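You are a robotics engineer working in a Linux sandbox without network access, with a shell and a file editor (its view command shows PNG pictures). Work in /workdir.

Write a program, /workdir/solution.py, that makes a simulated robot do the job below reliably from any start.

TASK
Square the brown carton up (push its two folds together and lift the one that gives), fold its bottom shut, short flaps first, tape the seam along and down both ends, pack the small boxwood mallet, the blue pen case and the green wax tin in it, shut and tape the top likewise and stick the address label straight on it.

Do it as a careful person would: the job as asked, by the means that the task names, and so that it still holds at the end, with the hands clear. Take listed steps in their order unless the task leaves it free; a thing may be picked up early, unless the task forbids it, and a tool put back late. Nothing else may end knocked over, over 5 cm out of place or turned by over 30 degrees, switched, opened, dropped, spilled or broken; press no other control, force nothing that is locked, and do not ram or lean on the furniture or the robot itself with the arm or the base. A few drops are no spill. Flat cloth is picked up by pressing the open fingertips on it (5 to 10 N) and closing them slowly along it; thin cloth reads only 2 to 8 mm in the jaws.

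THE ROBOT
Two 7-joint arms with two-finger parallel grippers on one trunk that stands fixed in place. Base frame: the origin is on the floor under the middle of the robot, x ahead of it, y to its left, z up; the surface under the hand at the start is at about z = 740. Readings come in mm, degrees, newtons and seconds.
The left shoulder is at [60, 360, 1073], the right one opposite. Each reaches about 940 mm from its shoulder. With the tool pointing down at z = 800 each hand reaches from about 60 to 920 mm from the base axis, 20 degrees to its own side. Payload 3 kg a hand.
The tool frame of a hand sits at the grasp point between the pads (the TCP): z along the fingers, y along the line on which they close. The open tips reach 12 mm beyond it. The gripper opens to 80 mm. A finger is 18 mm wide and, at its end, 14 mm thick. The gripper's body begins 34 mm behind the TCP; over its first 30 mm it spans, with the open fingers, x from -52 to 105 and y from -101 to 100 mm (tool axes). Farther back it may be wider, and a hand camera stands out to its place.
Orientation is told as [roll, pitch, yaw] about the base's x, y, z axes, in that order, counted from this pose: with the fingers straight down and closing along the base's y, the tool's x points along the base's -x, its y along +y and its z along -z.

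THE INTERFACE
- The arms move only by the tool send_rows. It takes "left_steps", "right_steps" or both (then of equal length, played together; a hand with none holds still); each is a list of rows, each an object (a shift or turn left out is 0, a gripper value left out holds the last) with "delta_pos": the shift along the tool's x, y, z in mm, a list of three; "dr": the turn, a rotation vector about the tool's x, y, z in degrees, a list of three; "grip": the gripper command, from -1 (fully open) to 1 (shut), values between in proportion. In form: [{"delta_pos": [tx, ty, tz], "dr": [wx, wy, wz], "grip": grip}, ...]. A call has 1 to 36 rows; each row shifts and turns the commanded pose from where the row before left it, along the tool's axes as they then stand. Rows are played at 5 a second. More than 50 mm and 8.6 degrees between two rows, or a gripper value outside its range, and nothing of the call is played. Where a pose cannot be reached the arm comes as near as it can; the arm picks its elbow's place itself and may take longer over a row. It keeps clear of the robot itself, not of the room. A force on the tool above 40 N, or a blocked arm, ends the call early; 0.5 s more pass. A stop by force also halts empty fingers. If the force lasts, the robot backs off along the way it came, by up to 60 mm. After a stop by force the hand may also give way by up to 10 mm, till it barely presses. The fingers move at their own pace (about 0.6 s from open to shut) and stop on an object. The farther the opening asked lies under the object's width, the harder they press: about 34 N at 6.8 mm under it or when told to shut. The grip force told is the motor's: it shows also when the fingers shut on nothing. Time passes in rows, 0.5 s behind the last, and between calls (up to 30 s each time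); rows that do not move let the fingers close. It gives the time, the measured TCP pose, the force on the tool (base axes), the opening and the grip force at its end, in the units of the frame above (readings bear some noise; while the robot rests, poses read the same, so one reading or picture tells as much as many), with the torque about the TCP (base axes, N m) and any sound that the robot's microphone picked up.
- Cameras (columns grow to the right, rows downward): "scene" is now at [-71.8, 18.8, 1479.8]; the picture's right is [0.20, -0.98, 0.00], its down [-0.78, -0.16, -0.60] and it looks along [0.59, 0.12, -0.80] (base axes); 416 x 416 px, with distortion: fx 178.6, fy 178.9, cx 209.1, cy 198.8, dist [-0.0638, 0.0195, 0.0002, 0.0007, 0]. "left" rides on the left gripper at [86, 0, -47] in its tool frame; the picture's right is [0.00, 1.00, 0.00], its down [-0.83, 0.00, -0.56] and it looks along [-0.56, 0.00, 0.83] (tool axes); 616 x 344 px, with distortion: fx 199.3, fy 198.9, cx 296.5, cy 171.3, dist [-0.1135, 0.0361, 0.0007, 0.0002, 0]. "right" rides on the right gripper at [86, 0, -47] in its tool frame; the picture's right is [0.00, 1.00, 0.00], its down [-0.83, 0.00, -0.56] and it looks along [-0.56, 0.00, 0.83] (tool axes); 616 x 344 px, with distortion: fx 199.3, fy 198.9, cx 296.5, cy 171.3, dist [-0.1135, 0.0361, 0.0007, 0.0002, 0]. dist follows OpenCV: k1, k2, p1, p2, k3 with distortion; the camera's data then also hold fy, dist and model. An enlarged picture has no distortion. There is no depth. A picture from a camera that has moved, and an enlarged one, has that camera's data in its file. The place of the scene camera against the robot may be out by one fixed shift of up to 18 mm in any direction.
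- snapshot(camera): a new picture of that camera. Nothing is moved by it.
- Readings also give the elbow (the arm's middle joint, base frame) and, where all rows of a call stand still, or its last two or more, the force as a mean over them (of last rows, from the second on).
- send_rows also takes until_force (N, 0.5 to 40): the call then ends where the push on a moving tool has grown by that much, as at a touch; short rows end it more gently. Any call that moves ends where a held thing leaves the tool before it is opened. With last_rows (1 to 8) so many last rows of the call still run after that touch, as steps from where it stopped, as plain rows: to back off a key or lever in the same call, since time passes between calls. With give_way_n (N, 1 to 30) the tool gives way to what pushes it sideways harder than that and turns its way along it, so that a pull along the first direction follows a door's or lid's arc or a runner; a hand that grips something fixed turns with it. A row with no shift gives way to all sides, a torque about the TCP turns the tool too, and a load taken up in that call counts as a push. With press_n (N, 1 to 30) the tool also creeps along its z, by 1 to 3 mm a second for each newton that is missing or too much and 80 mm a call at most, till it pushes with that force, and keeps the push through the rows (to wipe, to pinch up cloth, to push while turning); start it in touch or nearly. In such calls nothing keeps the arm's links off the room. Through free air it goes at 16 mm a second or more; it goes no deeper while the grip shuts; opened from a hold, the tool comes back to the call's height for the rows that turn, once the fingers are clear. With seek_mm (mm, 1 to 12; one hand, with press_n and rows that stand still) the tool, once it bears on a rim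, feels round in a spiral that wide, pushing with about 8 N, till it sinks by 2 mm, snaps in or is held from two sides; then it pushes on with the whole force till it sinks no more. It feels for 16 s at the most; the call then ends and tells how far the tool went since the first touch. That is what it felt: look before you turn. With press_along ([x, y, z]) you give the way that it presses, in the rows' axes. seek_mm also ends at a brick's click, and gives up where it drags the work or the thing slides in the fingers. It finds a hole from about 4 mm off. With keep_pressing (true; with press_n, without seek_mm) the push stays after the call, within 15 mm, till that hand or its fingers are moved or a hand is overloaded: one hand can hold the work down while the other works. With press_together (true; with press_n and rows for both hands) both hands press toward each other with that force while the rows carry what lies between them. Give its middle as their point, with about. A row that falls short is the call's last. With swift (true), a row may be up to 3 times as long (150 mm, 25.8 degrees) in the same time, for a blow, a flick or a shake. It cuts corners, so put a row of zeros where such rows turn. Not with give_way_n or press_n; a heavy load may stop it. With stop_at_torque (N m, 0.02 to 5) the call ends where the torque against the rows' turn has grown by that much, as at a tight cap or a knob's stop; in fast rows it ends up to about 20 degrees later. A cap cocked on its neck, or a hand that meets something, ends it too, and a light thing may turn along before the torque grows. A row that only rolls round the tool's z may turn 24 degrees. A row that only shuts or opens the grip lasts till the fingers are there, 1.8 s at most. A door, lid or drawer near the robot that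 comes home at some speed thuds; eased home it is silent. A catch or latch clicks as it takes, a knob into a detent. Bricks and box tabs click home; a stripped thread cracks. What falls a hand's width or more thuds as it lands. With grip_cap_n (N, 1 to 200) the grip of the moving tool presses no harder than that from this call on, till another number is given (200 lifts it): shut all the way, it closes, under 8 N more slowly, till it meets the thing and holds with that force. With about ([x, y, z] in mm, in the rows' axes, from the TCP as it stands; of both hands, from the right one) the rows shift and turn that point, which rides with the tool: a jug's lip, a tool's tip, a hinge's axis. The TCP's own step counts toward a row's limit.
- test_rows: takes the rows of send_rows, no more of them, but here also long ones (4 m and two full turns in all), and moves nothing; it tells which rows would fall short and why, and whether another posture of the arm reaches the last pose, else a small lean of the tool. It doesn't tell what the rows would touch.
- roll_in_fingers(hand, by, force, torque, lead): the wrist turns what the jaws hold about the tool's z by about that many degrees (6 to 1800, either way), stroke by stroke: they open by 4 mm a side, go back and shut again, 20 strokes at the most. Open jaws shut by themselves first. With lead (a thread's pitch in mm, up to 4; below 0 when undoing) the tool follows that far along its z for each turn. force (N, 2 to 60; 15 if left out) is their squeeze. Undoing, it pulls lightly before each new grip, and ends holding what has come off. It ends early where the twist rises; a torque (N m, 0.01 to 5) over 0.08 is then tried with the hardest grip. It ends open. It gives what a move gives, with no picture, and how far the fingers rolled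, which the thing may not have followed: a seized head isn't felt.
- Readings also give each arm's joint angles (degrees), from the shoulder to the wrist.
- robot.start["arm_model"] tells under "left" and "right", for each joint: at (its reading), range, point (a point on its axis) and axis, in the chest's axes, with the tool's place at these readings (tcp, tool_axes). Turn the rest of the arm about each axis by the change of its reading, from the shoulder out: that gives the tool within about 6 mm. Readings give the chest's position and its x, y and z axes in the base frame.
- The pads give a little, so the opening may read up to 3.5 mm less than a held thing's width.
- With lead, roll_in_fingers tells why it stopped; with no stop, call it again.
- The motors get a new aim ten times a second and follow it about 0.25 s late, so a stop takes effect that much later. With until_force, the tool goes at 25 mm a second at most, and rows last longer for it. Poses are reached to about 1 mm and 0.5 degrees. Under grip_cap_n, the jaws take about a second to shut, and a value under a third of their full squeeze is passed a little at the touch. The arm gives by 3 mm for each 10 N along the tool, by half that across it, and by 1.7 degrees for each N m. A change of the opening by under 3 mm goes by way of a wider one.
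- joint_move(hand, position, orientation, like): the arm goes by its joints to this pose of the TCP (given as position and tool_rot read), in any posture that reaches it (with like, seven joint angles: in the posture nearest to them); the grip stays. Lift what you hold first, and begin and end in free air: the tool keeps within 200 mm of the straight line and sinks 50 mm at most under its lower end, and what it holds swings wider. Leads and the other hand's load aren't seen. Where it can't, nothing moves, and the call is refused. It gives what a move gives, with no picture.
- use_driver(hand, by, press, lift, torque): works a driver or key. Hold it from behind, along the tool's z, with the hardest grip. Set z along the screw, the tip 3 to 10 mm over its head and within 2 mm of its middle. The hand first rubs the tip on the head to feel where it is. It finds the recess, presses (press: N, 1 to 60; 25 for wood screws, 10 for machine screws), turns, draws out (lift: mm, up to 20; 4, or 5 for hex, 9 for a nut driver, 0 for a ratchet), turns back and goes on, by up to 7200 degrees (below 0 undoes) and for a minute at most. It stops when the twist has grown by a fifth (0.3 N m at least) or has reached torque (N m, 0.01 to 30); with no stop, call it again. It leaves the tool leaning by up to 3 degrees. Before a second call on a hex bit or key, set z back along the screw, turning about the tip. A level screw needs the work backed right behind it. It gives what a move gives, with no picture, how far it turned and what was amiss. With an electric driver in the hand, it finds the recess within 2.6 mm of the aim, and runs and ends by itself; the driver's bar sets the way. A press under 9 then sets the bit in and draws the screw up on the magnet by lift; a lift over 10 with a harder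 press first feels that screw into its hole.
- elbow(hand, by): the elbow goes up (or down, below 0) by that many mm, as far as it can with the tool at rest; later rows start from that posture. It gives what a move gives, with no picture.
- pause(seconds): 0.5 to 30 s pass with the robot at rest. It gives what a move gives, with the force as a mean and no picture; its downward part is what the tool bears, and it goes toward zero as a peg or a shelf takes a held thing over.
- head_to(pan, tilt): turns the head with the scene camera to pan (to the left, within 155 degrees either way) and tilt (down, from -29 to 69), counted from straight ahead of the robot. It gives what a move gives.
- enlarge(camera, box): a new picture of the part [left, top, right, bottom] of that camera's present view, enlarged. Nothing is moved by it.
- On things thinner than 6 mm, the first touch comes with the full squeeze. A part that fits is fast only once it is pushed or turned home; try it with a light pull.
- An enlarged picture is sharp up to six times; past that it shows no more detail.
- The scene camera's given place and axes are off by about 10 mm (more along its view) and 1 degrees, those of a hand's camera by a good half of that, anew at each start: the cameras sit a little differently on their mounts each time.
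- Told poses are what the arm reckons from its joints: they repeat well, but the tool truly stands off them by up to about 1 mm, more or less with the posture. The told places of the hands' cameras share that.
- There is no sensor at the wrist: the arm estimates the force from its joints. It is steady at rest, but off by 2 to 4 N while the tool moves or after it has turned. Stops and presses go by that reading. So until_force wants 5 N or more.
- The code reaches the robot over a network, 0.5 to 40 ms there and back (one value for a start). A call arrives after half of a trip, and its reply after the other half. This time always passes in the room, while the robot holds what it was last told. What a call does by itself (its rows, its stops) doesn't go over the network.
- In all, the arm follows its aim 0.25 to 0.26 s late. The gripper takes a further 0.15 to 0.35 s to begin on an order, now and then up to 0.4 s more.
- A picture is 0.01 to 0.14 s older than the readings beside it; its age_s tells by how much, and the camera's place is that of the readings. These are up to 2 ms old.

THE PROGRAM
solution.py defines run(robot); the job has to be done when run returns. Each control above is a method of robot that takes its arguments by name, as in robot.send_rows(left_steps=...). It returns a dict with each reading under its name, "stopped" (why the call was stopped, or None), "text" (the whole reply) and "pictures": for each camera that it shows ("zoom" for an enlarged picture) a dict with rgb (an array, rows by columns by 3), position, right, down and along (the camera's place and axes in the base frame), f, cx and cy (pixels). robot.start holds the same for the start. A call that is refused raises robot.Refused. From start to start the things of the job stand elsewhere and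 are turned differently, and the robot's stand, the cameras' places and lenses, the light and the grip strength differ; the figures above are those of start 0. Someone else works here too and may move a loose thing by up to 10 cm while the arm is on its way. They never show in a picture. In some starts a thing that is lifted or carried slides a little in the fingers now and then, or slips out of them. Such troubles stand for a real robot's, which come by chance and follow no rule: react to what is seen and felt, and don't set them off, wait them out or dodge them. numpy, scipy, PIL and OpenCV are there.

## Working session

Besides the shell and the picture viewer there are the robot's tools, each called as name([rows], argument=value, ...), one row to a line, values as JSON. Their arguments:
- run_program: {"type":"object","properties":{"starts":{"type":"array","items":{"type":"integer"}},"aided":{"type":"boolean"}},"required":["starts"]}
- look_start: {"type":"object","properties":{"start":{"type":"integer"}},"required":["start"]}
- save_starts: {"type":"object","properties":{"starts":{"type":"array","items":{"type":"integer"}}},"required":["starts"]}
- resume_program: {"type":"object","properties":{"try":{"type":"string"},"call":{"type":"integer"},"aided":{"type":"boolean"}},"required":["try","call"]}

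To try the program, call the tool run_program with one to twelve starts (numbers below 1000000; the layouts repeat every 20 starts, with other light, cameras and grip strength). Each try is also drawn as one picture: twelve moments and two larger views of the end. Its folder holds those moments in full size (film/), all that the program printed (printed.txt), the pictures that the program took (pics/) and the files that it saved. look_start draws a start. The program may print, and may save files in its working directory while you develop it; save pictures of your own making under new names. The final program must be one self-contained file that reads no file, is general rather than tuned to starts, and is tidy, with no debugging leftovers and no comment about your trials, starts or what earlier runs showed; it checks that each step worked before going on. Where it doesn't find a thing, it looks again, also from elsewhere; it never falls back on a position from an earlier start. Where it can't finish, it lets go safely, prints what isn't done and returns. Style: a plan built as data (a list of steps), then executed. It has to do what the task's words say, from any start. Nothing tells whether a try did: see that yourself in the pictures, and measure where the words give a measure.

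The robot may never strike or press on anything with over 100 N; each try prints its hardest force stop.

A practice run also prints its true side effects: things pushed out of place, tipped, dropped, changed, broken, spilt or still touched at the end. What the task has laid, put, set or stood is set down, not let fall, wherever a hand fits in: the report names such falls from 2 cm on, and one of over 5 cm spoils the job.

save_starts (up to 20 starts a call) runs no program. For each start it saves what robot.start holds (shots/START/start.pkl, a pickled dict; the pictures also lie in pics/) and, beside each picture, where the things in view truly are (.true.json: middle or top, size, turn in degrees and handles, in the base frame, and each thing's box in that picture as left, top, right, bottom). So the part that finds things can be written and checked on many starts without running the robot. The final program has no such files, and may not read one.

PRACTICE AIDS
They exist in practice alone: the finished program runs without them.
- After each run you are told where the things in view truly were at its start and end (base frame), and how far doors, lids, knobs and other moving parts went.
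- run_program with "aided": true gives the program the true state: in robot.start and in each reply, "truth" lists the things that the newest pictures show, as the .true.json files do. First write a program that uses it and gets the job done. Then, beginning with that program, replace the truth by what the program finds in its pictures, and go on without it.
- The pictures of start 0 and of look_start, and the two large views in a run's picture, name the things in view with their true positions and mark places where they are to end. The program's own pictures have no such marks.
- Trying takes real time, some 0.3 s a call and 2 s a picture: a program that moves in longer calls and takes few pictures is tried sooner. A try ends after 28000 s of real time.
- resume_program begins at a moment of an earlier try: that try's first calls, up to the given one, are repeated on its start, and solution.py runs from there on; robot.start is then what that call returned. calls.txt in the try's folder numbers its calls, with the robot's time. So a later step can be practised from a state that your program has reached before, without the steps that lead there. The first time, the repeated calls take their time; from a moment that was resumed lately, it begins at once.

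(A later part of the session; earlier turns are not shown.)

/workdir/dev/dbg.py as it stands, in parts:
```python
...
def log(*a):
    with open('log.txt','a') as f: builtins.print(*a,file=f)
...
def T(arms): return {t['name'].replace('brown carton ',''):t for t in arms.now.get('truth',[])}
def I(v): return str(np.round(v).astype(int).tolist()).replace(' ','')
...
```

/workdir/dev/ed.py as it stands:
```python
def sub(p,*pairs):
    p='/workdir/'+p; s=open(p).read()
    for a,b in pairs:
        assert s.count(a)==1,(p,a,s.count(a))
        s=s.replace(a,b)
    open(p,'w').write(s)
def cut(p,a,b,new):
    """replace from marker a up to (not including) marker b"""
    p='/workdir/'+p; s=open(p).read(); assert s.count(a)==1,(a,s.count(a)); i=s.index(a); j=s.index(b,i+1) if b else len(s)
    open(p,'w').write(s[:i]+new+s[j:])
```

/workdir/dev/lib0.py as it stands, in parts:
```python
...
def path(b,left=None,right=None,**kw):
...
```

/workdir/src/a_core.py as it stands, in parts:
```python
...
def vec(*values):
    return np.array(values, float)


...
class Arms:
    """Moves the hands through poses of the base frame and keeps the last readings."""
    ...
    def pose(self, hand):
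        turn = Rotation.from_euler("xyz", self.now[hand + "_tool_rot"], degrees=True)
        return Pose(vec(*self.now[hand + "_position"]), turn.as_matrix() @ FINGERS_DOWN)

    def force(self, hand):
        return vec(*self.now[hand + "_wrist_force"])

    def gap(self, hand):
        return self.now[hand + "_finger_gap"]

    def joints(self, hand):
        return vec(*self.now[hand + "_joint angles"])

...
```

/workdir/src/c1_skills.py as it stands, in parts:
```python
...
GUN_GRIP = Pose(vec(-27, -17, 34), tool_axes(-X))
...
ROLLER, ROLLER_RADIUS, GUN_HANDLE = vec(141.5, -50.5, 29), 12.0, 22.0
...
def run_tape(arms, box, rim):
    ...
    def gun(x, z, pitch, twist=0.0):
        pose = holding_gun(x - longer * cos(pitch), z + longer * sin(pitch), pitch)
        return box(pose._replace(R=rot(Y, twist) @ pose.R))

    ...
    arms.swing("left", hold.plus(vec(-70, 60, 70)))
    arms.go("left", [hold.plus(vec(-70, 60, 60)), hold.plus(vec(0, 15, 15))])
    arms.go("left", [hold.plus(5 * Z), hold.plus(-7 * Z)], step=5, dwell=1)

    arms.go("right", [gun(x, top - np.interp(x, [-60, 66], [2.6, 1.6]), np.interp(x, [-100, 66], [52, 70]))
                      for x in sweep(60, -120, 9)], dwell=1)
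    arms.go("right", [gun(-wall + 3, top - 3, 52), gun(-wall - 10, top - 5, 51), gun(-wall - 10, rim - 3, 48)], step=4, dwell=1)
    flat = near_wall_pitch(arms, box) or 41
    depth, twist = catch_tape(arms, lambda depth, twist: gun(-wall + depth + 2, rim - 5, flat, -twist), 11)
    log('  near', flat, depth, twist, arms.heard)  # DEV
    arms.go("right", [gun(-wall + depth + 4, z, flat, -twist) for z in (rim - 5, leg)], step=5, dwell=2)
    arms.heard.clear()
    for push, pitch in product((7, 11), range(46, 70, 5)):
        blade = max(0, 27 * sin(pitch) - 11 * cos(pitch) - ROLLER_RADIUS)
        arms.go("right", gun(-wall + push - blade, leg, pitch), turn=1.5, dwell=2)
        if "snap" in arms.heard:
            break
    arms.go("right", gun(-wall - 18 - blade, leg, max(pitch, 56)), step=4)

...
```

```bash
cd /workdir; cat src/g_job.py
```

```text
# ---------------------------------------------------------------- the job

def carton_look(rim, long_angle, short_angle):
    """The standing carton with its upper flaps folded inward by those angles."""
    def flap(out, half, across, height, angle):
        return np.array([half * out + height * Z + way * np.cross(Z, out) + reach * (Z * cos(angle) - out * sin(angle))
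                         for way in (-across, across) for reach in (0, FLAP)])

    parts = [cuboid((-124, 124), (-89, 89), (0, rim + 1.5))]
    for side in (1, -1):
        parts += [flap(side * Y, 88, 120, rim, long_angle), flap(side * X, 123, 85, rim - SHORT_DROP, short_angle)]
    return Look("taped card", 180, (0, 0, rim), [part + 2.5 * X for part in parts])   # the near edges are rounded off


def tube_look(angle):
    return Look("taped card", 180, tube_corners(angle).mean(axis=0), [tube_corners(angle)])


# How far the long and the short flaps on top stand folded inward.
OPEN, SPREAD, SHORTS_IN, FOLDED, TAPED = STATES = (0, 0), (-50, 0), (-50, 66), (45, 87), (90, 90)


def share_of(fit):
    return fit[1]


class Table:
    """What is known of the things on the table, and how they are looked for."""

    def __init__(self, arms):
        self.arms, self.wary = arms, True
        park(arms)
        self.eye = Eye(arms)
        self.eyes = {"scene": self.eye, **{hand: HandEye(arms, hand) for hand in HANDS}}
        calibrate(arms, self.eye)
        park(arms)
        self.view = self.eye.overview()
        self.things = {**survey(self.view, LOOKS, {}), "table": table_corner(self.view)}
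        self.eye.ignored = [self.things["table"].at(cuboid((0,), (0, -1200), (-12, -50)))]   # its edge is as brown as card
        self.box = self.state = None

    def sighting(self, place, look, camera="scene"):
        return Sighting(place, look, self.wary and self.eyes[camera])

    def locate(self, name, camera="scene"):
        place, share = self.eye.follow(LOOKS[name], self.things[name]) if name in self.things else (None, 0)
        if share < 0.6:
            place = self.search(name)
        seen(self.arms, name, place, share, self.things.get(name, place))  # DEV
        self.things[name] = place
        return self.sighting(place, LOOKS[name], camera)

    def search(self, name):
        for view in self.views():
            for place in survey(view, [name], without(self.things, name)).values():
                closer, share = self.eye.follow(LOOKS[name], place)
                return closer if share > 0.6 and np.linalg.norm(closer.p - place.p) < 30 else place
        raise Failed(f"the {name} is nowhere to be seen")

    def views(self):
        park(self.arms)
        yield self.eye.overview()
        for x, y in ((480, 300), (680, 250)):
            hover(self.arms, 350, **{hand: Pose(vec(x, SIDE[hand] * y, TABLE + 350), tool_axes(-X, 10), 80) for hand in HANDS})
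            views = [self.eyes[hand].look() for hand in HANDS]
            park(self.arms)
            yield from views

    def moved_things(self):
        """Looks over the table and returns the names of the things that show elsewhere than before."""
        view, moved = self.eye.overview(), []
        for name, old in without(self.things, "table", "leaflet", "flat carton").items():
            place, share = view.fit(LOOKS[name], old)
            if share < 0.6:
                place = survey(view, [name], without(self.things, name)).get(name, old)
            if np.linalg.norm(place.p - old.p) > 12:
                place, share = self.eye.follow(LOOKS[name], place)
                log('  review', name, place, diff(place, old), '%.2f' % share)  # DEV
                if share > 0.7 and np.linalg.norm(place.p - old.p) > 12:
                    self.things[name] = place
                    moved.append(name)
        return moved

    def find_stray_gun(self):
        """The Place of the gun's roll, which shows as blue amid tape, and the gun on either side if it is made out."""
        for view in self.views():
            hubs = np.prod([cv2.GaussianBlur(view.mask(colour), (0, 0), view.f[0] / 45) for colour in ("blue", "blue", "tape")], axis=0)
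            roll = view.point(vec(*np.unravel_index(hubs.argmax(), hubs.shape)[::-1]), 55)
            log('  roll', I(roll), '%.4f' % hubs.max())  # DEV
            if hubs.max() > 0.0005:
                view = self.eye.look(roll, 200)
                fits = [(*view.fit(look, guess), look) for look in (LOOKS["gun"], OVERTURNED_GUN) for place in view.candidates(look)[:2]
                        for guess in (place, place.moved(2 * look.middle[0], 2 * look.middle[1], 180))]
                log('  stray', *[f'{p} {s:.2f} {l is OVERTURNED_GUN}' for p, s, l in fits])  # DEV
                gun, share, look = max(fits, key=share_of, default=(None, 0, None))
                return (Place(*gun.at(36 * X)[:2]), self.sighting(gun, look, "right")) if share > 0.68 else (Place(*roll[:2]), None)
        raise Failed("the gun is nowhere to be seen")

    def fit_carton(self, looks, guess):
        """Fits each of the looks, a dict, near guess; looks farther round if none fits there."""
        def near(place):
            self.view = self.eye.look(place.at(np.vstack([part for look in looks.values() for part in look.parts])), 50)
            return {key: self.view.find(look, place) for key, look in looks.items()}

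        fits = near(guess)
        place, share = max(fits.values(), key=share_of)
        if share < 0.6 or apart(place, guess) > 35:
            view = self.eye.look(guess.at(STANDING + 150 * Z), 220)
            fits = near(max((view.find(look, guess.moved(yaw=yaw)) for look in looks.values() for yaw in range(-40, 41, 20)),
                            key=share_of)[0])
        return fits

    def find_tube(self, guess):
        """The lying carton, the angle of its short walls and the share of its outline that is seen."""
        fits = self.fit_carton({angle: tube_look(angle) for angle in (15, 40, 65, 90)}, guess)
        (x, y, yaw, angle), share = max((self.view.fit_outline("taped card", lambda v: [Place(*v[:3]).at(tube_corners(v[3]))],
                                                               (place.x, place.y, place.yaw, angle))
                                         for angle, (place, _) in fits.items()), key=share_of)
        log('  tube', Place(x, y, yaw), round(angle), round(share, 2))  # DEV
        return self.sighting(Place(x, y, yaw), tube_look(angle)), angle, share

    def find_box(self, rim, *states):
        """Finds the standing carton; its upper flaps have to be in one of the states."""
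        fits = self.fit_carton({state: carton_look(rim, *state) for state in STATES}, self.box)
        self.state = max(states, key=lambda state: share_of(fits[state]))
        box, share = fits[self.state]
        log('  states', *['%.2f' % f[1] for f in fits.values()], self.state, '%.2f' % (share - max(f[1] for f in fits.values())))  # DEV
        seen(self.arms, 'box', box, share, self.box)  # DEV
        if share < max(0.45, self.wary * max(map(share_of, fits.values())) - 0.12):
            raise Failed("the carton does not look as it should")
        self.box = self.sighting(box, carton_look(rim, *self.state))
        return self.box

    def shows_tape(self, rim):
        """Whether the last view of the carton shows tape all along the seam and down the near end."""
        strips = [lattice((x, x + 50), (-6, 6), (rim + 2,) * 2, 4) for x in (-115, -55, 5, 65)]
        strips.append(lattice((-124, -124), (-6, 6), (rim - 30, rim - 8), 4))
        tints = [[np.median(sample(self.view.hue[..., 0] - self.view.hue[..., 1], self.view.pixels(self.box.at(strip + y * Y))))
                  for y in (0, -55, 55)] for strip in strips]
        log('  tape', np.round([[seam, seam - np.mean(beside)] for seam, *beside in tints], 2).T.tolist())  # DEV
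        return all(seam - np.mean(beside) > 0.2 for seam, *beside in tints)

    def shows_inside(self, name):
        """Whether the left hand's camera sees the item in the open carton."""
        areas = []
        for x in (-40, 40):
            hover(self.arms, 260, left=self.box(Pose(vec(x, -20, 260), tool_axes(Y, -20), 80)))
            view = self.eyes["left"].look()
            points = self.box.at(lattice((-110, 110), (-75, 75), (40, 40), 4))
            areas.append(220 * 150 * sample(view.mask(LOOKS[name].colour), view.pixels(points)).mean())
        park(self.arms, ["left"])
        log('  inside', name, I(areas))  # DEV
        return max(areas) > 400


class Job:
    """The steps of the work. Each begins by looking, so that it can be tried again after trouble."""

    def __init__(self, robot):
        self.arms = Arms(robot)
        self.table = self.spots = self.gun_home = self.last_hold = None

    def look_around(self):
        self.table = Table(self.arms)
        for name in LOOKS:
            self.table.locate(name)
        self.gun_home = self.table.things["gun"]

    def make_room(self):
        self.spots = choose_spots(self.arms, self.table.things)
        log('  spots', *self.spots[:3])  # DEV
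        self.make_ready(ITEMS)

    def make_ready(self, names):
        """Shifts the named items till each is out of the carton's way and can be taken."""
        for _ in range(2 * len(names)):
            places = {name: self.table.locate(name, "left") for name in names}
            shift = first_shift(self.arms, names, self.table.things, self.spots)
            if not shift:
                break
            name, skill, self.last_hold, goal = shift
            log('  shift', name, skill.__name__, places[name], goal)  # DEV
            skill(self.arms, name, places[name], self.last_hold, goal)
            self.table.things[name] = goal
            park(self.arms, ["left"])

    def keep_room(self):
        """Clears away what has come into the carton's way."""
        if "gun" not in self.table.things:
            self.return_gun()
        for name in self.table.moved_things():
            in_the_way = clearance(self.spots.needed, {name: self.table.things[name]}) < 8
            if name in ITEMS and in_the_way:
                self.make_ready([name])
            elif name == "gun" and (in_the_way or apart(self.table.things[name], self.gun_home) > 110):
                self.return_gun()

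    def return_gun(self):
        """Brings the gun home from where it has fallen or been put."""
        things = {**without(self.table.things, "gun"), "shut carton": self.spots.work}
        for _ in range(7):
            roll, gun = self.table.find_stray_gun()
            if gun and gun.look is LOOKS["gun"] and apart(gun, self.gun_home) < 40:
                self.table.things["gun"] = gun
                return
            skill, *arguments = plan_return(self.arms, roll, gun, things, self.gun_home)
            log('  return', skill.__name__, *[a for a in arguments if isinstance(a, Place)])  # DEV
            skill(self.arms, *arguments)
        raise Failed("the gun cannot be brought back")

    def slide_carton(self):
        """Brings the flat carton to where there is room to open it."""
        for _ in range(3):
            flat = self.table.locate("flat carton")
            if apart(flat, self.spots.flat) < 10:
                return flat
            slide_flat(self.arms, flat, best_way(FLAT, flat, self.spots.flat, without(self.table.things, "flat carton")))
            self.table.things["flat carton"] = self.spots.flat
            park(self.arms)
        return self.table.locate("flat carton")

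    def square_up(self):
        lying = self.spots.lying
        tube, angle, *_ = (self.slide_carton(), FLAT_ANGLE) if "flat carton" in self.table.things else self.table.find_tube(lying)
        if angle < SQUARE_ENOUGH:
            angle = open_flat(self.arms, tube, angle, lying)
            self.table.things.pop("flat carton", None)
            overbend(self.arms, lying, angle)
            park(self.arms)
            if self.table.find_tube(lying)[1] < SQUARE_ENOUGH:
                raise Failed("the carton does not stay square")

    def stand_carton_up(self):
        table, work = self.table, self.spots.work
        lying, angle, share = table.find_tube(self.spots.lying)
        if table.box is None or share > share_of(table.fit_carton({OPEN: carton_look(RIM_UPSIDE_DOWN, *OPEN)}, work)[OPEN]):
            table.box = work
            stand_up(self.arms, lying, angle, best_way(STANDING, stood_up(lying), work, table.things))
            park(self.arms)
        table.find_box(RIM_UPSIDE_DOWN, OPEN)
        self.spots = self.spots._replace(needed=self.spots.packing)

    def box_at_work(self, rim, *states):
        """Finds the standing carton, and brings it back if it has been moved."""
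        table, work = self.table, self.spots.work
        if apart(table.find_box(rim, *states), work) > 25 and table.wary:
            move_box(self.arms, table.box, rim, table.state in (SPREAD, SHORTS_IN), best_way(STANDING, table.box, work, table.things))
            table.box = work
            park(self.arms)
            table.find_box(rim, *states)
        return table.box

    def spread(self, rim):
        spread_long_flaps(self.arms, self.table.find_box(rim, OPEN, SPREAD), rim)
        park(self.arms)
        self.table.find_box(rim, SPREAD)

    def fold_shorts(self, rim):
        fold_short_flaps(self.arms, self.box_at_work(rim, SPREAD, SHORTS_IN), rim)
        park(self.arms)
        self.table.find_box(rim, SHORTS_IN)

    def fold_longs(self, rim):
        box = self.box_at_work(rim, SHORTS_IN, FOLDED)
        if self.table.state != FOLDED:
            fold_long_flaps(self.arms, box, rim)
            park(self.arms)
            self.table.find_box(rim, FOLDED)

    def tape(self, rim):
        table, box = self.table, self.box_at_work(rim, FOLDED, TAPED)
        if not table.shows_tape(rim):
            gun = table.locate("gun", "right")
            del table.things["gun"]
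            tape_seam(self.arms, box, rim, gun, self.gun_home)
            table.things["gun"] = self.gun_home
            park(self.arms)
            far_look(self.arms, box, rim)  # DEV
            table.find_box(rim, TAPED)
            if not table.shows_tape(rim):
                raise Failed("the tape does not run along the whole seam and down the end")

    def turn_upright(self):
        box = self.box_at_work(RIM_UPSIDE_DOWN, TAPED)
        if self.table.shows_tape(RIM_UPSIDE_DOWN):
            turn_over(self.arms, box, self.spots.work)
            self.table.box = self.spots.work
            park(self.arms)
        self.table.find_box(RIM_UPRIGHT, OPEN)
        if self.table.shows_tape(RIM_UPSIDE_DOWN):
            raise Failed("the carton is still upside down")

    def bring_to_box(self, state, action):
        """Does action(box) with what the left hand holds; after trouble, draws back and looks again."""
        aside = self.arms.aim["left"].p
        try:
            action(self.table.box)
        except Failed as trouble:
            if "left" not in self.arms.holding:
                raise
            print(f"Looking again, as {trouble}")
            now = self.arms.aim["left"]
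            self.arms.go("left", [Pose(vec(x, y, TABLE + 260), now.R) for x, y, _ in (now.p, aside)], step=25)
            action(self.table.find_box(RIM_UPRIGHT, state))
        park(self.arms, ["left"])

    def pack(self, name):
        def hold_with(room):
            return best_hold(self.arms, name, {**table.things, "open carton": box}, room)

        table, box = self.table, self.box_at_work(RIM_UPRIGHT, SPREAD)
        if name not in table.things and table.shows_inside(name):
            print(f"The {name} slipped out of the fingers into the carton.")
            return
        place = table.locate(name, "left")
        if not hold_with(2):
            self.make_ready([name])
            place = table.locate(name, "left")
        self.last_hold = hold_with(-5)
        if not self.last_hold:
            raise Failed(f"there is no room to take the {name}")
        take(self.arms, name, place, self.last_hold, place)
        del table.things[name]
        self.arms.go("left", way_in(self.arms, self.last_hold.with_gap(0))[::-1], step=25)
        self.bring_to_box(SPREAD, lambda box: lay_in(self.arms, name, box))
        table.shows_inside(name)  # DEV

    def label(self):
        box = self.box_at_work(RIM_UPRIGHT, TAPED)
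        if not self.label_place():
            self.last_hold = None
            grasp = take_label(self.arms, self.table.locate("feeder", "left"), box)
            self.bring_to_box(TAPED, lambda box: lay_label(self.arms, box, grasp))
        press_label(self.arms, self.table.box)
        park(self.arms)
        self.table.find_box(RIM_UPRIGHT, TAPED)
        place = self.label_place()
        if not place or abs(wrap(place.yaw - self.table.box.yaw, 180)) > 6:
            raise Failed("the label does not lie straight on the carton")

    def label_place(self):
        """Where the last view of the carton shows the label on it, or None."""
        wanted = self.table.box.moved(LABEL_END - LABEL_LENGTH / 2, LABEL_SIDE)
        place, share = self.table.view.fit(STUCK_LABEL, wanted)
        log('  label', diff(place, wanted), '%.2f' % share)  # DEV
        return place if share > 0.55 else None

    def let_go(self):
        """After trouble: puts back what the left hand holds, opens both hands and takes them away."""
        arms = self.arms
        with suppress(Failed, arms.robot.Refused):
            if "left" in arms.holding and self.last_hold:
                put_back(arms, self.last_hold)
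        with suppress(Failed, arms.robot.Refused):
            arms.try_move(*(arms.aim[hand].with_gap(min(80, arms.gap(hand) + 20)) for hand in HANDS), dwell=3)
            arms.try_move(*(pose.plus(25 * Z - 25 * pose.R[:, 2]) for pose in arms.aim.values()), step=8)
            park(arms)


PLAN = [
    ("find the things", Job.look_around),
    ("make room", Job.make_room),
    ("square the carton up", Job.square_up),
    ("stand the carton on its top", Job.stand_carton_up),
    ("spread the long bottom flaps", Job.spread, RIM_UPSIDE_DOWN),
    ("fold the short bottom flaps", Job.fold_shorts, RIM_UPSIDE_DOWN),
    ("fold the long bottom flaps", Job.fold_longs, RIM_UPSIDE_DOWN),
    ("tape the bottom", Job.tape, RIM_UPSIDE_DOWN),
    ("turn the carton upright", Job.turn_upright),
    ("spread the long top flaps", Job.spread, RIM_UPRIGHT),
    *((f"pack the {name}", Job.pack, name) for name in ITEMS),
    ("fold the short top flaps", Job.fold_shorts, RIM_UPRIGHT),
    ("fold the long top flaps", Job.fold_longs, RIM_UPRIGHT),
    ("tape the top", Job.tape, RIM_UPRIGHT),
    ("stick the label on", Job.label),
]


def attempt(job, title, step, arguments):
    """Tries a step up to six times; the last time, doubts from the pictures do not stop it."""
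    for tries_left in reversed(range(6)):
        try:
            if job.spots:
                job.table.wary = tries_left > 0
            if job.spots and job.table.wary:
                job.keep_room()
            step(job, *arguments)
            return True
        except (Failed, job.arms.robot.Refused) as trouble:
            failed(job, title, trouble)  # DEV
            print(f"Trouble in '{title}': {trouble}")
            job.let_go()
    return False


def run(robot):
    job = Job(robot)
    for number, (title, step, *arguments) in enumerate(PLAN):
        log('==', title)  # DEV
        if not attempt(job, title, step, arguments):
            print("Not done: " + "; ".join(title for title, *_ in PLAN[number:]))
            return
```

```bash
cd /workdir; cat src/a_core.py src/b1_room.py
```

```text
"""Squares a flat carton up, tapes its bottom, packs it, tapes its top and labels it.

Lengths are in mm, angles in degrees, forces in N. Heights in a Place count from the table.
"""
from collections import namedtuple
from contextlib import suppress
from functools import cache
from itertools import permutations, product

import cv2
import numpy as np
from scipy import ndimage, optimize, signal
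from scipy.spatial.transform import Rotation

# ---------------------------------------------------------------- geometry

X, Y, Z = np.eye(3)
TABLE = 740.0
HANDS = ("left", "right")
SIDE = {"left": 1, "right": -1}
ELBOW_ROOM = 385.0   # a wall runs along the robot's left side
REACH = 340, 780     # from a shoulder to its wrist
TWISTS, ROLLS = (0, 20, -20, 40, -40, 60, -60), (0, -130, 130)   # of the upper arm and of the forearm
FINGERS_DOWN = np.diag([-1.0, 1.0, -1.0])


class Failed(Exception):
    """A step did not work."""


def vec(*values):
    return np.array(values, float)


def unit(v):
    return np.asarray(v, float) / np.linalg.norm(v)


def sin(angle):
    return np.sin(np.radians(angle))


def cos(angle):
    return np.cos(np.radians(angle))


def heading(v):
    return np.degrees(np.arctan2(v[1], v[0]))


def wrap(angle, period=360):
    return (angle + period / 2) % period - period / 2


def rot(axis, angle):
    return Rotation.from_rotvec(unit(axis) * np.radians(angle)).as_matrix()


def turn_between(a, b):
    """The rotation vector that takes axes a to axes b, in a's own axes."""
    return Rotation.from_matrix(a.T @ b).as_rotvec(degrees=True)


def tool_axes(camera_side, lean=0.0):
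    """Fingers down, hand camera toward camera_side, the wrist leaning that way by lean."""
    upright = np.column_stack([camera_side, np.cross(camera_side, Z), -Z])
    return rot(np.cross(Z, camera_side), lean) @ upright


class Pose(namedtuple("Pose", "p R gap", defaults=(None,))):
    """Place and axes of a tool, with the opening of its fingers (None: as it is)."""

    def plus(self, shift):
        return self._replace(p=self.p + shift)

    def with_gap(self, gap):
        return self._replace(gap=gap)

    def toward(self, other, share):
        turn = Rotation.from_rotvec(share * turn_between(self.R, other.R), degrees=True)
        return Pose(self.p + share * (other.p - self.p), self.R @ turn.as_matrix(), other.gap)


class Place:
    """A level frame on the table. Calling it takes a Pose in it to the base frame."""

    def __init__(self, x, y, yaw=0.0):
        self.x, self.y, self.yaw = float(x), float(y), float(yaw)
        self.p, self.R = vec(x, y, TABLE), rot(Z, yaw)

    def __call__(self, pose):
        return Pose(self.at(pose.p), self.R @ pose.R, pose.gap)

    def at(self, points):
        return self.p + np.asarray(points, float) @ self.R.T

    def moved(self, x=0.0, y=0.0, yaw=0.0):
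        return Place(*self.at((x, y, 0))[:2], self.yaw + yaw)

    def inside(self, pose):
        return Pose((pose.p - self.p) @ self.R, self.R.T @ pose.R, pose.gap)

    def toward(self, other, share):
        return Place(*(self.p + share * (other.p - self.p))[:2], self.yaw + share * wrap(other.yaw - self.yaw))


# ---------------------------------------------------------------- the arms

class ArmModel:
    """Kinematics of one arm, used to ask for postures with the elbow up."""

    def __init__(self, model, chest, chest_axes):
        self.at, self.range = np.array(model["at"]), np.array(model["range"])
        self.points = chest + np.array(model["point"]) @ chest_axes
        self.axes = np.array(model["axis"]) @ chest_axes
        self.tcp = chest + np.array(model["tcp"]) @ chest_axes
        self.tool = (np.array(model["tool_axes"]) @ chest_axes).T

    def forward(self, joints):
        """The tool's pose, the Jacobian (metres and radians) and the elbow at these joint angles."""
        R, t, lines = np.eye(3), np.zeros(3), []
        for point, axis, angle in zip(self.points, self.axes, joints - self.at):
            lines.append((R @ point + t, R @ axis))
            turn = rot(axis, angle)
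            R, t = R @ turn, t + R @ (point - turn @ point)
        tcp = R @ self.tcp + t
        jacobian = np.array([np.r_[np.cross(a, tcp - p) / 1000, a] for p, a in lines]).T
        return Pose(tcp, R @ self.tool), jacobian, lines[3][0]

    def nearer(self, joints, goal, keep_twist=False):
        """One step of the joints toward goal, the least that will do, as the arm takes it."""
        now, jacobian, _ = self.forward(joints)
        if keep_twist:
            jacobian[:, 2] = 0
        error = np.r_[(goal.p - now.p) / 1000, np.radians(now.R @ turn_between(now.R, goal.R))]
        return joints + np.degrees(jacobian.T @ np.linalg.solve(jacobian @ jacobian.T + 1e-4 * np.eye(6), error))

    def posture(self, goal, twist=0, roll=0):
        """Joint angles for goal with that twist of the upper arm (0: elbow up) and about that roll of the forearm."""
        joints = vec(-heading(goal.p - self.points[0]) - twist, 10, twist, 130, roll, 55, -45)
        begin = self.forward(joints)[0]
        for share in np.minimum(np.arange(1, 17) / 12, 1):
            joints = self.nearer(joints, begin.toward(goal, share), keep_twist=True)
        middle = self.range.mean(axis=1)
        return middle + wrap(joints - middle)

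    def margins(self, joints, way):
        """How far the arm, led from joints through way, is at each pose from its limits, straight joints and the wall."""
        margins = []
        for pose in way:
            joints = self.nearer(self.nearer(joints, pose), pose)
            reached, _, elbow = self.forward(joints)
            limits = [*(joints - self.range[:, 0]), *(self.range[:, 1] - joints), abs(joints[5]), joints[3] - 35,
                      ELBOW_ROOM - elbow[1]]
            margins.append(min(limits) - np.linalg.norm(reached.p - pose.p))
        return np.array(margins)

    def best_posture(self, way, twists=TWISTS, rolls=(0,)):
        """The least margin and the joint angles of the best posture to begin way in; earlier twists are preferred."""
        rated = []
        for rank, twist in enumerate(twists):
            for roll in rolls:
                joints = self.posture(way[0], twist, roll)
                margins = self.margins(joints, way)
                if margins.min() > 12:
                    return margins.min(), joints
                rated.append((np.cumprod(margins > 0).sum(), margins.min() - rank, margins.min(), joints))
        return max(rated, key=lambda entry: entry[:2])[2:]

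    def wrist(self, pose):
        """The way from the shoulder to the wrist."""
        return pose.p - 207 * pose.R[:, 2] - self.points[1]

    def span(self, pose):
        return np.linalg.norm(self.wrist(pose)[:2])

    def within_reach(self, pose, nearest=REACH[0]):
        """The pose, shifted from or to the shoulder if the elbow cannot fold or stretch that far."""
        x, y, z = self.wrist(pose)
        least, most = np.sqrt(np.maximum(np.square([nearest, REACH[1]]) - z ** 2, 0))
        return pose.plus((np.clip(np.hypot(x, y), least, most) - np.hypot(x, y)) * unit((x, y, 0)))


class Arms:
    """Moves the hands through poses of the base frame and keeps the last readings."""

    def __init__(self, robot):
        self.robot, self.now, self.heard, self.holding = robot, robot.start, [], set()
        self.aim = {hand: self.pose(hand) for hand in HANDS}
        chest = np.array(self.now["chest position"]), np.array(self.now["chest axes"])
        self.model = {hand: ArmModel(robot.start["arm_model"][hand], *chest) for hand in HANDS}

    def pose(self, hand):
        turn = Rotation.from_euler("xyz", self.now[hand + "_tool_rot"], degrees=True)
        return Pose(vec(*self.now[hand + "_position"]), turn.as_matrix() @ FINGERS_DOWN)

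    def force(self, hand):
        return vec(*self.now[hand + "_wrist_force"])

    def gap(self, hand):
        return self.now[hand + "_finger_gap"]

    def joints(self, hand):
        return vec(*self.now[hand + "_joint angles"])

    def call(self, name, **arguments):
        reply = getattr(self.robot, name)(**arguments)
        if "left_position" in reply:
            self.now = reply
        for line in reply["text"].splitlines():
            if line.startswith("heard:"):
                self.heard += [sound.strip() for sound in line[6:].split(",")]
        return reply

    def picture(self, camera):
        return self.call("snapshot", camera=camera)["pictures"][camera]

    def wait(self, seconds):
        self.call("pause", seconds=seconds)

    def try_move(self, left=None, right=None, step=40.0, turn=8.0, dwell=0, **options):
        """Takes each hand through its pose or list of poses. Returns why it stopped early, or None."""
        ways = {hand: [self.aim[hand]] + ([way] if isinstance(way, Pose) else list(way))
                for hand, way in zip(HANDS, (left, right)) if way is not None}
        rows = []
        for i in range(1, len(next(iter(ways.values())))):
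            legs = {hand: way[i - 1:i + 1] for hand, way in ways.items()}
            count = 1 + int(max(max(np.linalg.norm(b.p - a.p) / step, np.linalg.norm(turn_between(a.R, b.R)) / turn)
                                for a, b in legs.values()) - 1e-6)
            rows += [{hand: a.toward(b, k / count) for hand, (a, b) in legs.items()} for k in range(1, count + 1)]
        rows += rows[-1:] * dwell
        while rows:
            count = self._rows_with_elbow_in(rows[:36])
            if count < min(3, len(rows)):
                way = [self.aim["left"]] + [row["left"] for row in rows]
                self.swing("left", way[0], self.model["left"].best_posture(way, rolls=ROLLS)[1])
                count = self._rows_with_elbow_in(rows[:36])
            stopped = self._send(rows[:count], options) if count else "the left elbow has no room"
            if stopped:
                return stopped
            rows = rows[count:]
        return None

    def _rows_with_elbow_in(self, rows):
        """How many rows can be played before the left elbow swings out toward the wall."""
        model, joints = self.model["left"], self.joints("left")
        limit = max(ELBOW_ROOM, model.forward(joints)[2][1] + 1.5)
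        for count, row in enumerate(rows if "left" in rows[0] else ()):
            joints = model.nearer(model.nearer(joints, row["left"]), row["left"])
            if model.forward(joints)[2][1] > limit:
                return count
        return len(rows)

    def _send(self, rows, options):
        steps = {hand: [] for hand in rows[0]}
        for row in rows:
            for hand, pose in row.items():
                last, self.aim[hand] = self.aim[hand], pose.with_gap(None)
                steps[hand].append({"delta_pos": (last.R.T @ (pose.p - last.p)).tolist(),
                                    "dr": turn_between(last.R, pose.R).tolist()})
                if pose.gap is not None:
                    steps[hand][-1]["grip"] = float(np.clip(1 - pose.gap / 40, -1, 1))
                if pose.gap:
                    self.holding.discard(hand)
        stopped = self.call("send_rows", **{hand + "_steps": s for hand, s in steps.items()}, **options)["stopped"]
        self.holding -= {hand for hand in HANDS if f"({hand} hand): the held thing left" in (stopped or "")}
        for hand in HANDS:
            miss = np.linalg.norm(self.pose(hand).p - self.aim[hand].p)
            short = hand in steps and miss > 8 + 0.5 * np.linalg.norm(self.force(hand))
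            if stopped or short:
                self.aim[hand] = self.pose(hand)
            if short and not stopped:
                return f"the {hand} hand fell {miss:.0f} mm short"
        return stopped

    def move(self, left=None, right=None, **options):
        stopped = self.try_move(left, right, **options)
        if stopped:
            raise Failed(stopped)

    def go(self, hand, way, **options):
        self.move(**{hand: way}, **options)

    def shift(self, hand, by, **options):
        self.go(hand, self.aim[hand].plus(by), **options)

    def grip(self, hand, gap):
        self.go(hand, self.aim[hand].with_gap(gap))

    def grasp(self, hand, *widths):
        self.grip(hand, 0)
        self.holding.add(hand)
        self.check_hold(hand, *widths)

    def check_hold(self, hand, *widths):
        if all(abs(self.gap(hand) - width) > 6 for width in widths):
            self.holding.discard(hand)
            raise Failed(f"the {hand} fingers hold {self.gap(hand):.0f} mm instead of {widths[0]:.0f}")

    def swing(self, hand, goal, like=None):
        """Goes to goal by the joints, through free air. Returns whether the arm could."""
        angles = Rotation.from_matrix(goal.R @ FINGERS_DOWN).as_euler("xyz", degrees=True)
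        like = self.model[hand].best_posture([goal])[1] if like is None else like
        try:
            stopped = self.call("joint_move", hand=hand, position=goal.p.tolist(), orientation=angles.tolist(),
                                like=like.tolist())["stopped"]
        except self.robot.Refused:
            return False
        self.aim[hand] = self.pose(hand)
        if stopped:
            raise Failed(stopped)
        return True

    def turn_wrist(self, hand, goal):
        """Turns the last joint to where goal needs it; its stop rules out some of the short ways round."""
        model, joints = self.model[hand], self.joints(hand)
        turned = np.r_[joints[:6], np.clip(model.best_posture([goal])[1][6], *(model.range[6] + (10, -10)))]
        if abs(turned[6] - joints[6]) > 45:
            self.swing(hand, Pose(self.aim[hand].p, model.forward(turned)[0].R), turned)

    def set_elbow(self, hand, way=(), twists=TWISTS):
        """Changes the arm's posture, if another one is clearly better for going on through way."""
        model, way = self.model[hand], [self.aim[hand], *way]
        margin, joints = model.best_posture(way, twists)
        if (abs(self.joints(hand)[2] - joints[2]) > (25 if twists is TWISTS else 8)
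                or model.margins(self.joints(hand), way).min() < min(margin, 12) - 4):
            self.swing(hand, way[0], joints)


# ---------------------------------------------------------------- shapes and free room

LEAFLET_LEAN = 27.0
HEAD = vec(-70, 0, 1480)

# A block is (x, y, half length, half width, corner radius, height) in its thing's Place.
SHAPES = {
    "pen case": [(0, 0, 75, 20, 0, 24)],
    "tin": [(0, 0, 28, 28, 28, 24)],
    "mallet": [(-52, 0, 46, 27, 8, 54), (45, 0, 53, 14, 5, 42)],    # x toward the handle
    "feeder": [(26, 0, 59, 60, 0, 76), (0, 0, 57, 38, 0, 76)],      # from the label's middle, x away from its free end
    "gun": [(-88, -17, 66, 11, 0, 46), (35, 10, 53, 53, 53, 60), (70, -40, 84, 23, 0, 60)],
    "leaflet": [(98 + x / 2, 0, 98 - x / 2, 212, 0, 1.97 * (x + 12)) for x in range(0, 130, 12)],   # from its foot
    "table": [(0, 515, 2000, 500, 0, 2000), (1200, 0, 500, 2000, 0, 2000)],   # from its near left corner: the walls
    "flat carton": [(0, 0, 137, 206, 0, 13)],
    "shut carton": [(0, 0, 124, 89, 0, 245)],
    "open carton": [(0, 0, 124, 89, 0, 190), (0, 0, 122, 155, 0, 165)],
}


def lattice(xs, ys, zs, pitch=15):
    axes = [np.linspace(a, b, 2 + int(abs(b - a) / pitch)) for a, b in (xs, ys, zs)]
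    return np.stack(np.meshgrid(*axes), -1).reshape(-1, 3)


HAND = np.vstack([lattice((-20, 20), (-102, 102), (-34, -40)), lattice((-30, 30), (-102, 102), (-60, -95), 25),
                  lattice((-52, -30), (-16, 16), (-44, -82), 25), lattice((75, 110), (-22, 22), (-50, -85), 25),
                  lattice((-45, 45), (-45, 45), (-110, -260), 40)])
FLAT = lattice((-137, 137), (-206, 206), (5, 5), 20)[::2]
STANDING = lattice((-124, 124), (-89, 89), (5, 5), 20)[::2]


def hand_points(pose):
    finger = lattice((-10, 10), (pose.gap / 2, pose.gap / 2 + 15), (12, -34))
    return pose.p + np.vstack([HAND, finger, finger * (1, -1, 1)]) @ pose.R.T


def hands_at(*poses):
    return np.vstack([hand_points(pose) for pose in poses])


def outline(name, place):
    """Points all over a thing, at a low height."""
    points = []
    for x, y, a, b, radius, _ in SHAPES[name]:
        a, b = a - 0.2 * radius, b - 0.2 * radius
        points.append(lattice((x - a, x + a), (y - b, y + b), (5, 5))[::2])
    return place.at(np.vstack(points))


def clearance(points, things):
    """The least distance from the points to the things, a dict of Places; below 0 inside one."""
    least = np.inf
    for name, place in things.items():
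        local = (points - place.p) @ place.R
        for x, y, a, b, radius, height in SHAPES[name]:
            over = np.abs(local[:, :2] - (x, y)) - (a - radius, b - radius)
            beside = np.linalg.norm(np.maximum(over, 0), axis=1) + np.minimum(over.max(axis=1), 0) - radius
            least = min(least, np.maximum(beside, local[:, 2] - height).min())
    return least


def without(things, *names):
    return {name: place for name, place in things.items() if name not in names}
```

```bash
cd /workdir; cat dev/resume; cat dev/gunlib.py; cat dev/dbg.py; ls runs | tail -14
```

```text
#!/usr/bin/env python3
"""dev/resume TRY 'part of step title' ['part of last title'] [extra file]: builds solution.py that goes on from that step; prints the call number"""
import sys,pickle,subprocess,numpy as np
np.set_printoptions(threshold=10**9,legacy='1.25')
d='/workdir/runs/'+sys.argv[1]; S=[]
with open(d+'/state.pkl','rb') as f:
    while True:
        try: S.append(pickle.load(f))
        except EOFError: break
s=[x for x in S if sys.argv[2] in x['title']][0]
import base64,zlib
code=f'''
import base64,zlib
_S=pickle.loads(zlib.decompress(base64.b64decode({base64.b64encode(zlib.compress(pickle.dumps(s)))!r})))
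_ji=Job.__init__
def _live(v):
    if isinstance(v,tuple) and v and v[0]=='P': return Place(*v[1:])
    if isinstance(v,tuple) and v and v[0]=='S': return Spots(*map(_live,v[1:]))
    if isinstance(v,dict): return {{k:_live(x) for k,x in v.items()}}
    return v
def ji(self,robot):
    _ji(self,robot); self.arms.n=_S['n']; vars(self).update(_live(_S['state']))
    arms=self.arms; self.table=Table.__new__(Table); self=self.table; self.arms=arms; vars(self).update(_live(_S['table']))
    self.eye=Eye(self.arms); self.eye.error,self.eye.table_colour=_S['error'],_S['colour']; self.eyes={{'scene':self.eye}}; self.eye.ignored=[self.things['table'].at(cuboid((0,),(0,-1200),(-12,-50)))]
    for h in HANDS:
        e=self.eyes[h]=HandEye.__new__(HandEye); e.arms,e.hand=self.arms,h; e.shift,e.table_colour=EYES[h]=_S['eyes'][h]
Job.__init__=lambda s,r:(ji(s,r),_S['title'][:4]=='FAIL' and s.let_go())[0]
_t=[p[0] for p in PLAN]
PLAN[:]=PLAN[_t.index(_S['title'].replace('FAIL ','')):[i for i,t in enumerate(_t) if {(sys.argv[3] if len(sys.argv)>3 else '')!r} in t][-1]+1]
'''
open('/tmp/resume.py','w').write(code)
subprocess.run(['/workdir/dev/mk','/tmp/resume.py',*sys.argv[4:]])
print('call',s['n'])
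def gunstate(arms,box,rim):
    now=arms.pose('right'); axes=now.R@GUN_GRIP.R.T
    q=(now.p+axes@(ROLLER-GUN_GRIP.p)-box.p)@box.R
    g=T(arms).get('blue tape gun'); c=T(arms).get('brown carton')
    loc=lambda p:((vec(*p)-now.p)@axes+GUN_GRIP.p).round(0).astype(int)
    return f"x{q[0]-135.75:.1f} z{q[2]-rim:.1f} T{arms.now['right_wrist_torque'][1]:.2f} F{arms.force('right')[::2]} gap{arms.gap('right')} c{loc(g['centre'])} h{loc(g['handles'][0])} {arms.now["text"].split("heard:")[1].splitlines()[0] if "heard:" in arms.now["text"] else ""}"
def tape_test(robot,cap=None,rim=RIM_UPSIDE_DOWN,dx=0):
    arms=Arms(robot); box=true_box(arms); g=true_things(arms)['gun']; eye=HandEye(arms,'right')
    if cap: arms.go('right',arms.aim['right'].with_gap(80),grip_cap_n=cap)
    send=Arms._send
    def s(self,rows,o):
        r=send(self,rows,o)
        if 'right' in rows[0] and 'right' in self.holding:
            try: print(gunstate(self,box,rim))
            except Exception: pass
        return r
    Arms._send=s
    try: tape_seam(arms,Sighting(box.moved(dx),None,None),rim,Sighting(g,LOOKS["gun"],eye),g)
    finally:
        p=cam_pose(box.at((124,0,rim-30)),(-1,0.8,-1.3),230,(0,0,-1)).with_gap(80)
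        p=box(Pose(vec(175,-60,rim+10),tool_axes(unit((1,-.3,0)),0),80))
        park(arms,['left']); hover(arms,rim+90,right=p); arms.go('right',p,dwell=2); arms.picture('right'); park(arms); szoom(arms,box.at((0,0,rim-40)))


# ======== DEV ONLY
import builtins, json
def log(*a):
    with open('log.txt','a') as f: builtins.print(*a,file=f)
_call=Arms.call
def T(arms): return {t['name'].replace('brown carton ',''):t for t in arms.now.get('truth',[])}
def I(v): return str(np.round(v).astype(int).tolist()).replace(' ','')
def call(self,name,**k):
    import inspect
    r=_call(self,name,**k); self.n=getattr(self,'n',0)+1
    with open('replies.jsonl','a') as f: f.write(json.dumps({'call':name,**{k:v for k,v in r.items() if k not in('pictures','text')},'tail':r['text'].split('head pan, tilt')[-1]},default=str)+'\n')
    if name in('snapshot','enlarge'): return r
    fn=[f.function for f in inspect.stack(0)[1:] if f.function not in('_send','try_move','move','go','shift','grip','both','wait','call')][0]
    l=self.now; t=T(self); s=f"{self.n} {fn[:12]} t{l['clock']:.0f}"
    for h in HANDS:
        if h+'_steps' in k or k.get('hand')==h: s+=f" {h[0]}{I(l[h+'_position'])} F{I(l[h+'_wrist_force'])} g{l[h+'_finger_gap']:.0f}"
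        elif np.linalg.norm(l[h+'_wrist_force'])>6: s+=f" {h[0]}F{I(l[h+'_wrist_force'])}"
        q=np.array(l[h+'_joint angles']); m=self.model[h]
        if (h+'_steps' in k and np.minimum(q-m.range[:,0],m.range[:,1]-q).min()<4) or k.get('hand')==h: s+=' q'+I(q)
    old=getattr(self,'seen',{}); new={}
    if 'brown carton' in t: c=t['brown carton']; new['C']=f"{I(c['centre'])}y{c['yaw']:.0f}t{c['tilt']:.0f}"
    for n in sorted(t):
        if 'now' in t[n] and n not in('back wall','right wall'): new[''.join(w[0] for w in n.split()[:2])]=f":{t[n]['now']:.0f}"
    for h in HANDS:
        held=getattr(self,'held',{}); self.held=held
        if l[h+'_finger_force']>5:
            c=[(np.linalg.norm(t[n]['centre']-self.pose(h).p),n) for n,_ in NAMES.values() if n in t and 'label' not in n]
            if c and min(c)[0]<75:
                n=min(c)[1]; v=(t[n]['centre']-self.pose(h).p)@self.pose(h).R
                if h not in held or np.linalg.norm(v-held[h])>2.5: s+=f" {'IN' if h not in held else 'SLID'}{I(v)}"; held[h]=v
        else: held.pop(h,None)
    s+=''.join(f' {a}{b}' for a,b in new.items() if old.get(a)!=b); self.seen={**old,**new}
    tail=[x for x in r['text'].split('head pan, tilt')[-1].split('\n')[1:] if not x.startswith('stops so far')]
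    log(s,' / '.join(tail)[:200])
    return r
Arms.call=call
_init=Arms.__init__
def init(self,robot):
    if 'arm_model' not in robot.start: robot.start['arm_model']=ARM_MODEL
    _init(self,robot)
Arms.__init__=init
def truth(arms,cam='scene'): arms.call('snapshot',camera=cam); return T(arms)
def true_box(arms):
    t=truth(arms); c=t['brown carton']; yaw=wrap(c['yaw'],180)
    if 'inside' in t: return Place(*t['inside']['top'][:2],yaw)
    p=Place(*c['centre'][:2],c['yaw']).moved(y=-86.6 if c['centre'][2]<830 else 86.6); return Place(p.x,p.y,yaw)
def _proj(c,P):
    P=np.atleast_2d(P)-c['position']; x=P@c['right']/(P@c['along']); y=P@c['down']/(P@c['along'])
    if 'dist' in c:
        k1,k2,p1,p2,k3=c['dist']; r2=x*x+y*y; g=1+k1*r2+k2*r2*r2
        x,y=x*g,y*g
    return np.c_[c['cx']+c['f']*x,c['cy']+c.get('fy',c['f'])*y]
def szoom(arms,P,half=45):
    if not hasattr(arms,'sc'): arms.sc=arms.call('snapshot',camera='scene')['pictures']['scene']
    x,y=_proj(arms.sc,vec(*P))[0]
    return arms.call('enlarge',camera='scene',box=[int(x-half),int(y-half),int(x+half),int(y+half)])
def true_things(arms,cam='scene'):
    t=truth(arms,cam); out={}
    for k,n,d in(('pen case','blue pen case',0),('tin','green wax tin',0),('mallet','small boxwood mallet',90),('feeder','address label',90),('gun','blue tape gun',0)):
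        if n in t: out[k]=Place(*t[n]['centre'][:2],t[n]['yaw']+d)
    return out
def show(arms,cam='scene'):
    t=truth(arms,cam)
    log('   ',*[f"{n.split()[-1]}{I(v['centre'])}y{v['yaw']:.0f}t{v['tilt']:.0f}" for n,v in t.items() if 'tilt' in v])
def cam_pose(target,along,dist,down):
    a=unit(along); r=unit(np.cross(down,a)); d=np.cross(a,r)
    R=Rotation.from_matrix(np.c_[r,d,a]@np.c_[vec(0,1,0),vec(-.829,0,-.559),vec(-.559,0,.829)].T).as_matrix()
    return Pose(vec(*target)-a*dist-R@vec(86,0,-47),R)
def hzoom(arms,h,k=2,at=(300,172)):
    w,hh=308/k,172/k
    return arms.call('enlarge',camera=h,box=[int(at[0]-w),int(at[1]-hh),int(at[0]+w),int(at[1]+hh)])
import pickle
_look=Eye.look
def look(self,*a,**k):
    import inspect
    v=_look(self,*a,**k)
    with open('views.pkl','ab') as f: pickle.dump(dict(tag=getattr(self,'tag',None),fn=[x.function for x in inspect.stack(0)[1:5]],picture=v.picture,error=self.error,truth=T(self.arms),hands={h:tuple(self.arms.pose(h))[:2]+(self.arms.gap(h),) for h in HANDS},n=self.arms.n),f)
    return v
Eye.look=look
NAMES={'pen case':('blue pen case',0),'tin':('green wax tin',0),'mallet':('small boxwood mallet',90),'feeder':('address label',90),'gun':('blue tape gun',0)}
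def places(t):
    o={k:Place(*t[n]['centre'][:2],t[n]['yaw']+d) for k,(n,d) in NAMES.items() if n in t}
    if 'inside' in t: o['flat carton']=Place(*t['inside']['top'][:2],t['inside']['yaw']+90).moved(45,-85)
    if 'leaflet' in t: o['leaflet']=Place(*t['leaflet']['centre'][:2],t['leaflet']['yaw']+90).moved(-96.5)
    return o
Place.__repr__=lambda p:f"({p.x:.0f},{p.y:.0f},{p.yaw:.0f})"
def diff(p,q): return f"[{p.x-q.x:.1f},{p.y-q.y:.1f},{wrap(p.yaw-q.yaw,180):.1f}]"
def seen(arms,name,place,share,old):
    t=T(arms); P=places(t)
    if name=='box':
        P={}
        if 'brown carton' in t:
            c=t['brown carton']; P['box']=Place(*c['centre'][:2],c['yaw']).moved(y=-86.6 if c['centre'][2]<830 else 86.6)
    log('  seen',name,place,'%.2f'%share,'moved',diff(place,old),'err',diff(place,P[name]) if name in P else '?')

def peek(arms,cam,tag,view=None):
    pic=view.picture if view else arms.picture(cam)
    with open('hand.pkl','ab') as f: pickle.dump(dict(tag=tag,cam=cam,picture=pic,truth=T(arms),hands={h:tuple(arms.pose(h))[:2]+(arms.gap(h),) for h in HANDS},n=arms.n,eye=EYES.get(cam)),f)
    if tag.startswith('laid'): log('   ',*[f"{n.split()[-1]}{I(v['centre'])}y{v['yaw']:.0f}t{v['tilt']:.0f}" for n,v in T(arms).items() if n in('brown carton','blue pen case','green wax tin','small boxwood mallet')])
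EYES={}
_hi=HandEye.__init__; _hl=HandEye.look
def hi(self,arms,hand): _hi(self,arms,hand); EYES[hand]=(self.shift,self.table_colour)
def hl(self,*a): v=_hl(self); peek(self.arms,self.hand,'look',v); return v
HandEye.__init__=hi; HandEye.look=hl
class Halt(Exception): pass
FAILS=[]; MAX_FAILS=9
def failed(job,title,e):
    import traceback; log('FAIL',title,repr(e)[:200],[f'{f.name}:{f.lineno}' for f in traceback.extract_tb(e.__traceback__)[1:] if f.name not in('move','go','both')])
    dump(job,'FAIL '+title); FAILS.append(e)
    if len(FAILS)>=MAX_FAILS: raise Halt
_attempt=attempt
def attempt(job,*a): dump(job,*a); return _attempt(job,*a)
def dump(job,*a):
    state={k:v for k,v in vars(job).items() if k not in('arms','table','last_hold')}
    def plain(v):
        if isinstance(v,Place): return ('P',v.x,v.y,v.yaw)
        if isinstance(v,Spots): return ('S',*map(plain,v))
        if isinstance(v,dict): return {k:plain(x) for k,x in v.items()}
        return v
    if job.table:
        with open('state.pkl','ab') as f: pickle.dump(dict(n=job.arms.n,title=a[0],state=plain(state),table=plain({k:v for k,v in vars(job.table).items() if k not in('arms','eye','eyes','view')}),error=job.table.eye.error,colour=job.table.eye.table_colour,eyes=EYES),f)
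_run=run
def run(robot):
    try: _run(robot)
    except Halt: pass
    except Exception as e:
        import traceback; log('FAIL crash',repr(e)[:200],[f'{f.name}:{f.lineno}' for f in traceback.extract_tb(e.__traceback__)[1:]])
def far_look(arms,box,rim):
    p=box(Pose(vec(150,45,rim+110),tool_axes(unit((1,-.7,0)),0),80)); hover(arms,300,right=p); arms.go('right',p,dwell=2)
    c=arms.picture('right'); x,y=_proj(c,box.at((124,0,rim-30)))[0]; x=np.clip(x,104,512); y=np.clip(y,58,286)
    cv2.imwrite(f'far_{rim:.0f}.png',hzoom(arms,'right',3,(x,y))['pictures']['zoom']['rgb'][...,::-1]); park(arms)
081_start3
082_start6
083_start20
083_start21
083_start22
083_start25
083_start27
083_start28
083_start29
083_start31
083_start33
083_start34
083_start36
083_start38
```

```bash
cd /workdir; cat > dev/gunlog.py <<'E'
def gunstate(arms,box,rim):
    now=arms.pose('right'); axes=now.R@GUN_GRIP.R.T
    q=(now.p+axes@(ROLLER-GUN_GRIP.p)-box.p)@box.R
    g=T(arms).get('blue tape gun')
    loc=lambda p:((vec(*p)-now.p)@axes+GUN_GRIP.p)
    c,h=loc(g['centre']),loc(g['handles'][0])
    return f"G x{q[0]+135.75:.1f} z{q[2]-rim:.1f} p{np.degrees(np.arcsin(-axes[2,0])):.0f} T{arms.now['right_wrist_torque'][1]:.2f} F{arms.force('right')[::2]} gap{arms.gap('right')} c{I(c)} h{I(h)} J{I(arms.joints('right')[3:])} {arms.now['text'].split('heard:')[1].splitlines()[0] if 'heard:' in arms.now['text'] else ''}"
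_rt=run_tape
def run_tape(arms,box,rim):
    send=Arms._send
    def s(self,rows,o):
        r=send(self,rows,o)
        if 'right' in rows[0]:
            try: log(gunstate(self,box,rim))
            except Exception as e: log('G',repr(e))
        return r
    Arms._send=s
    try: _rt(arms,box,rim)
    finally: Arms._send=send
MAX_FAILS=1
E
python3 - <<'E'
import sys; sys.path.insert(0,'dev')
from ed import *
sub('src/c1_skills.py',("rim - 5, flat, -twist), 11)","rim - 5, flat, -twist), 32)"),
("[gun(-wall + depth + 4, z, flat, -twist) for z in (rim - 5, leg)]","[gun(-wall + depth + 4, z, flat, -twist - more * (twist > 0)) for z, more in ((rim - 5, 4), (leg, 10))]"))
E
dev/resume 083_start25 'tape the bottom' 'tape the bottom' dev/gunlog.py
```

```text
call 148
```

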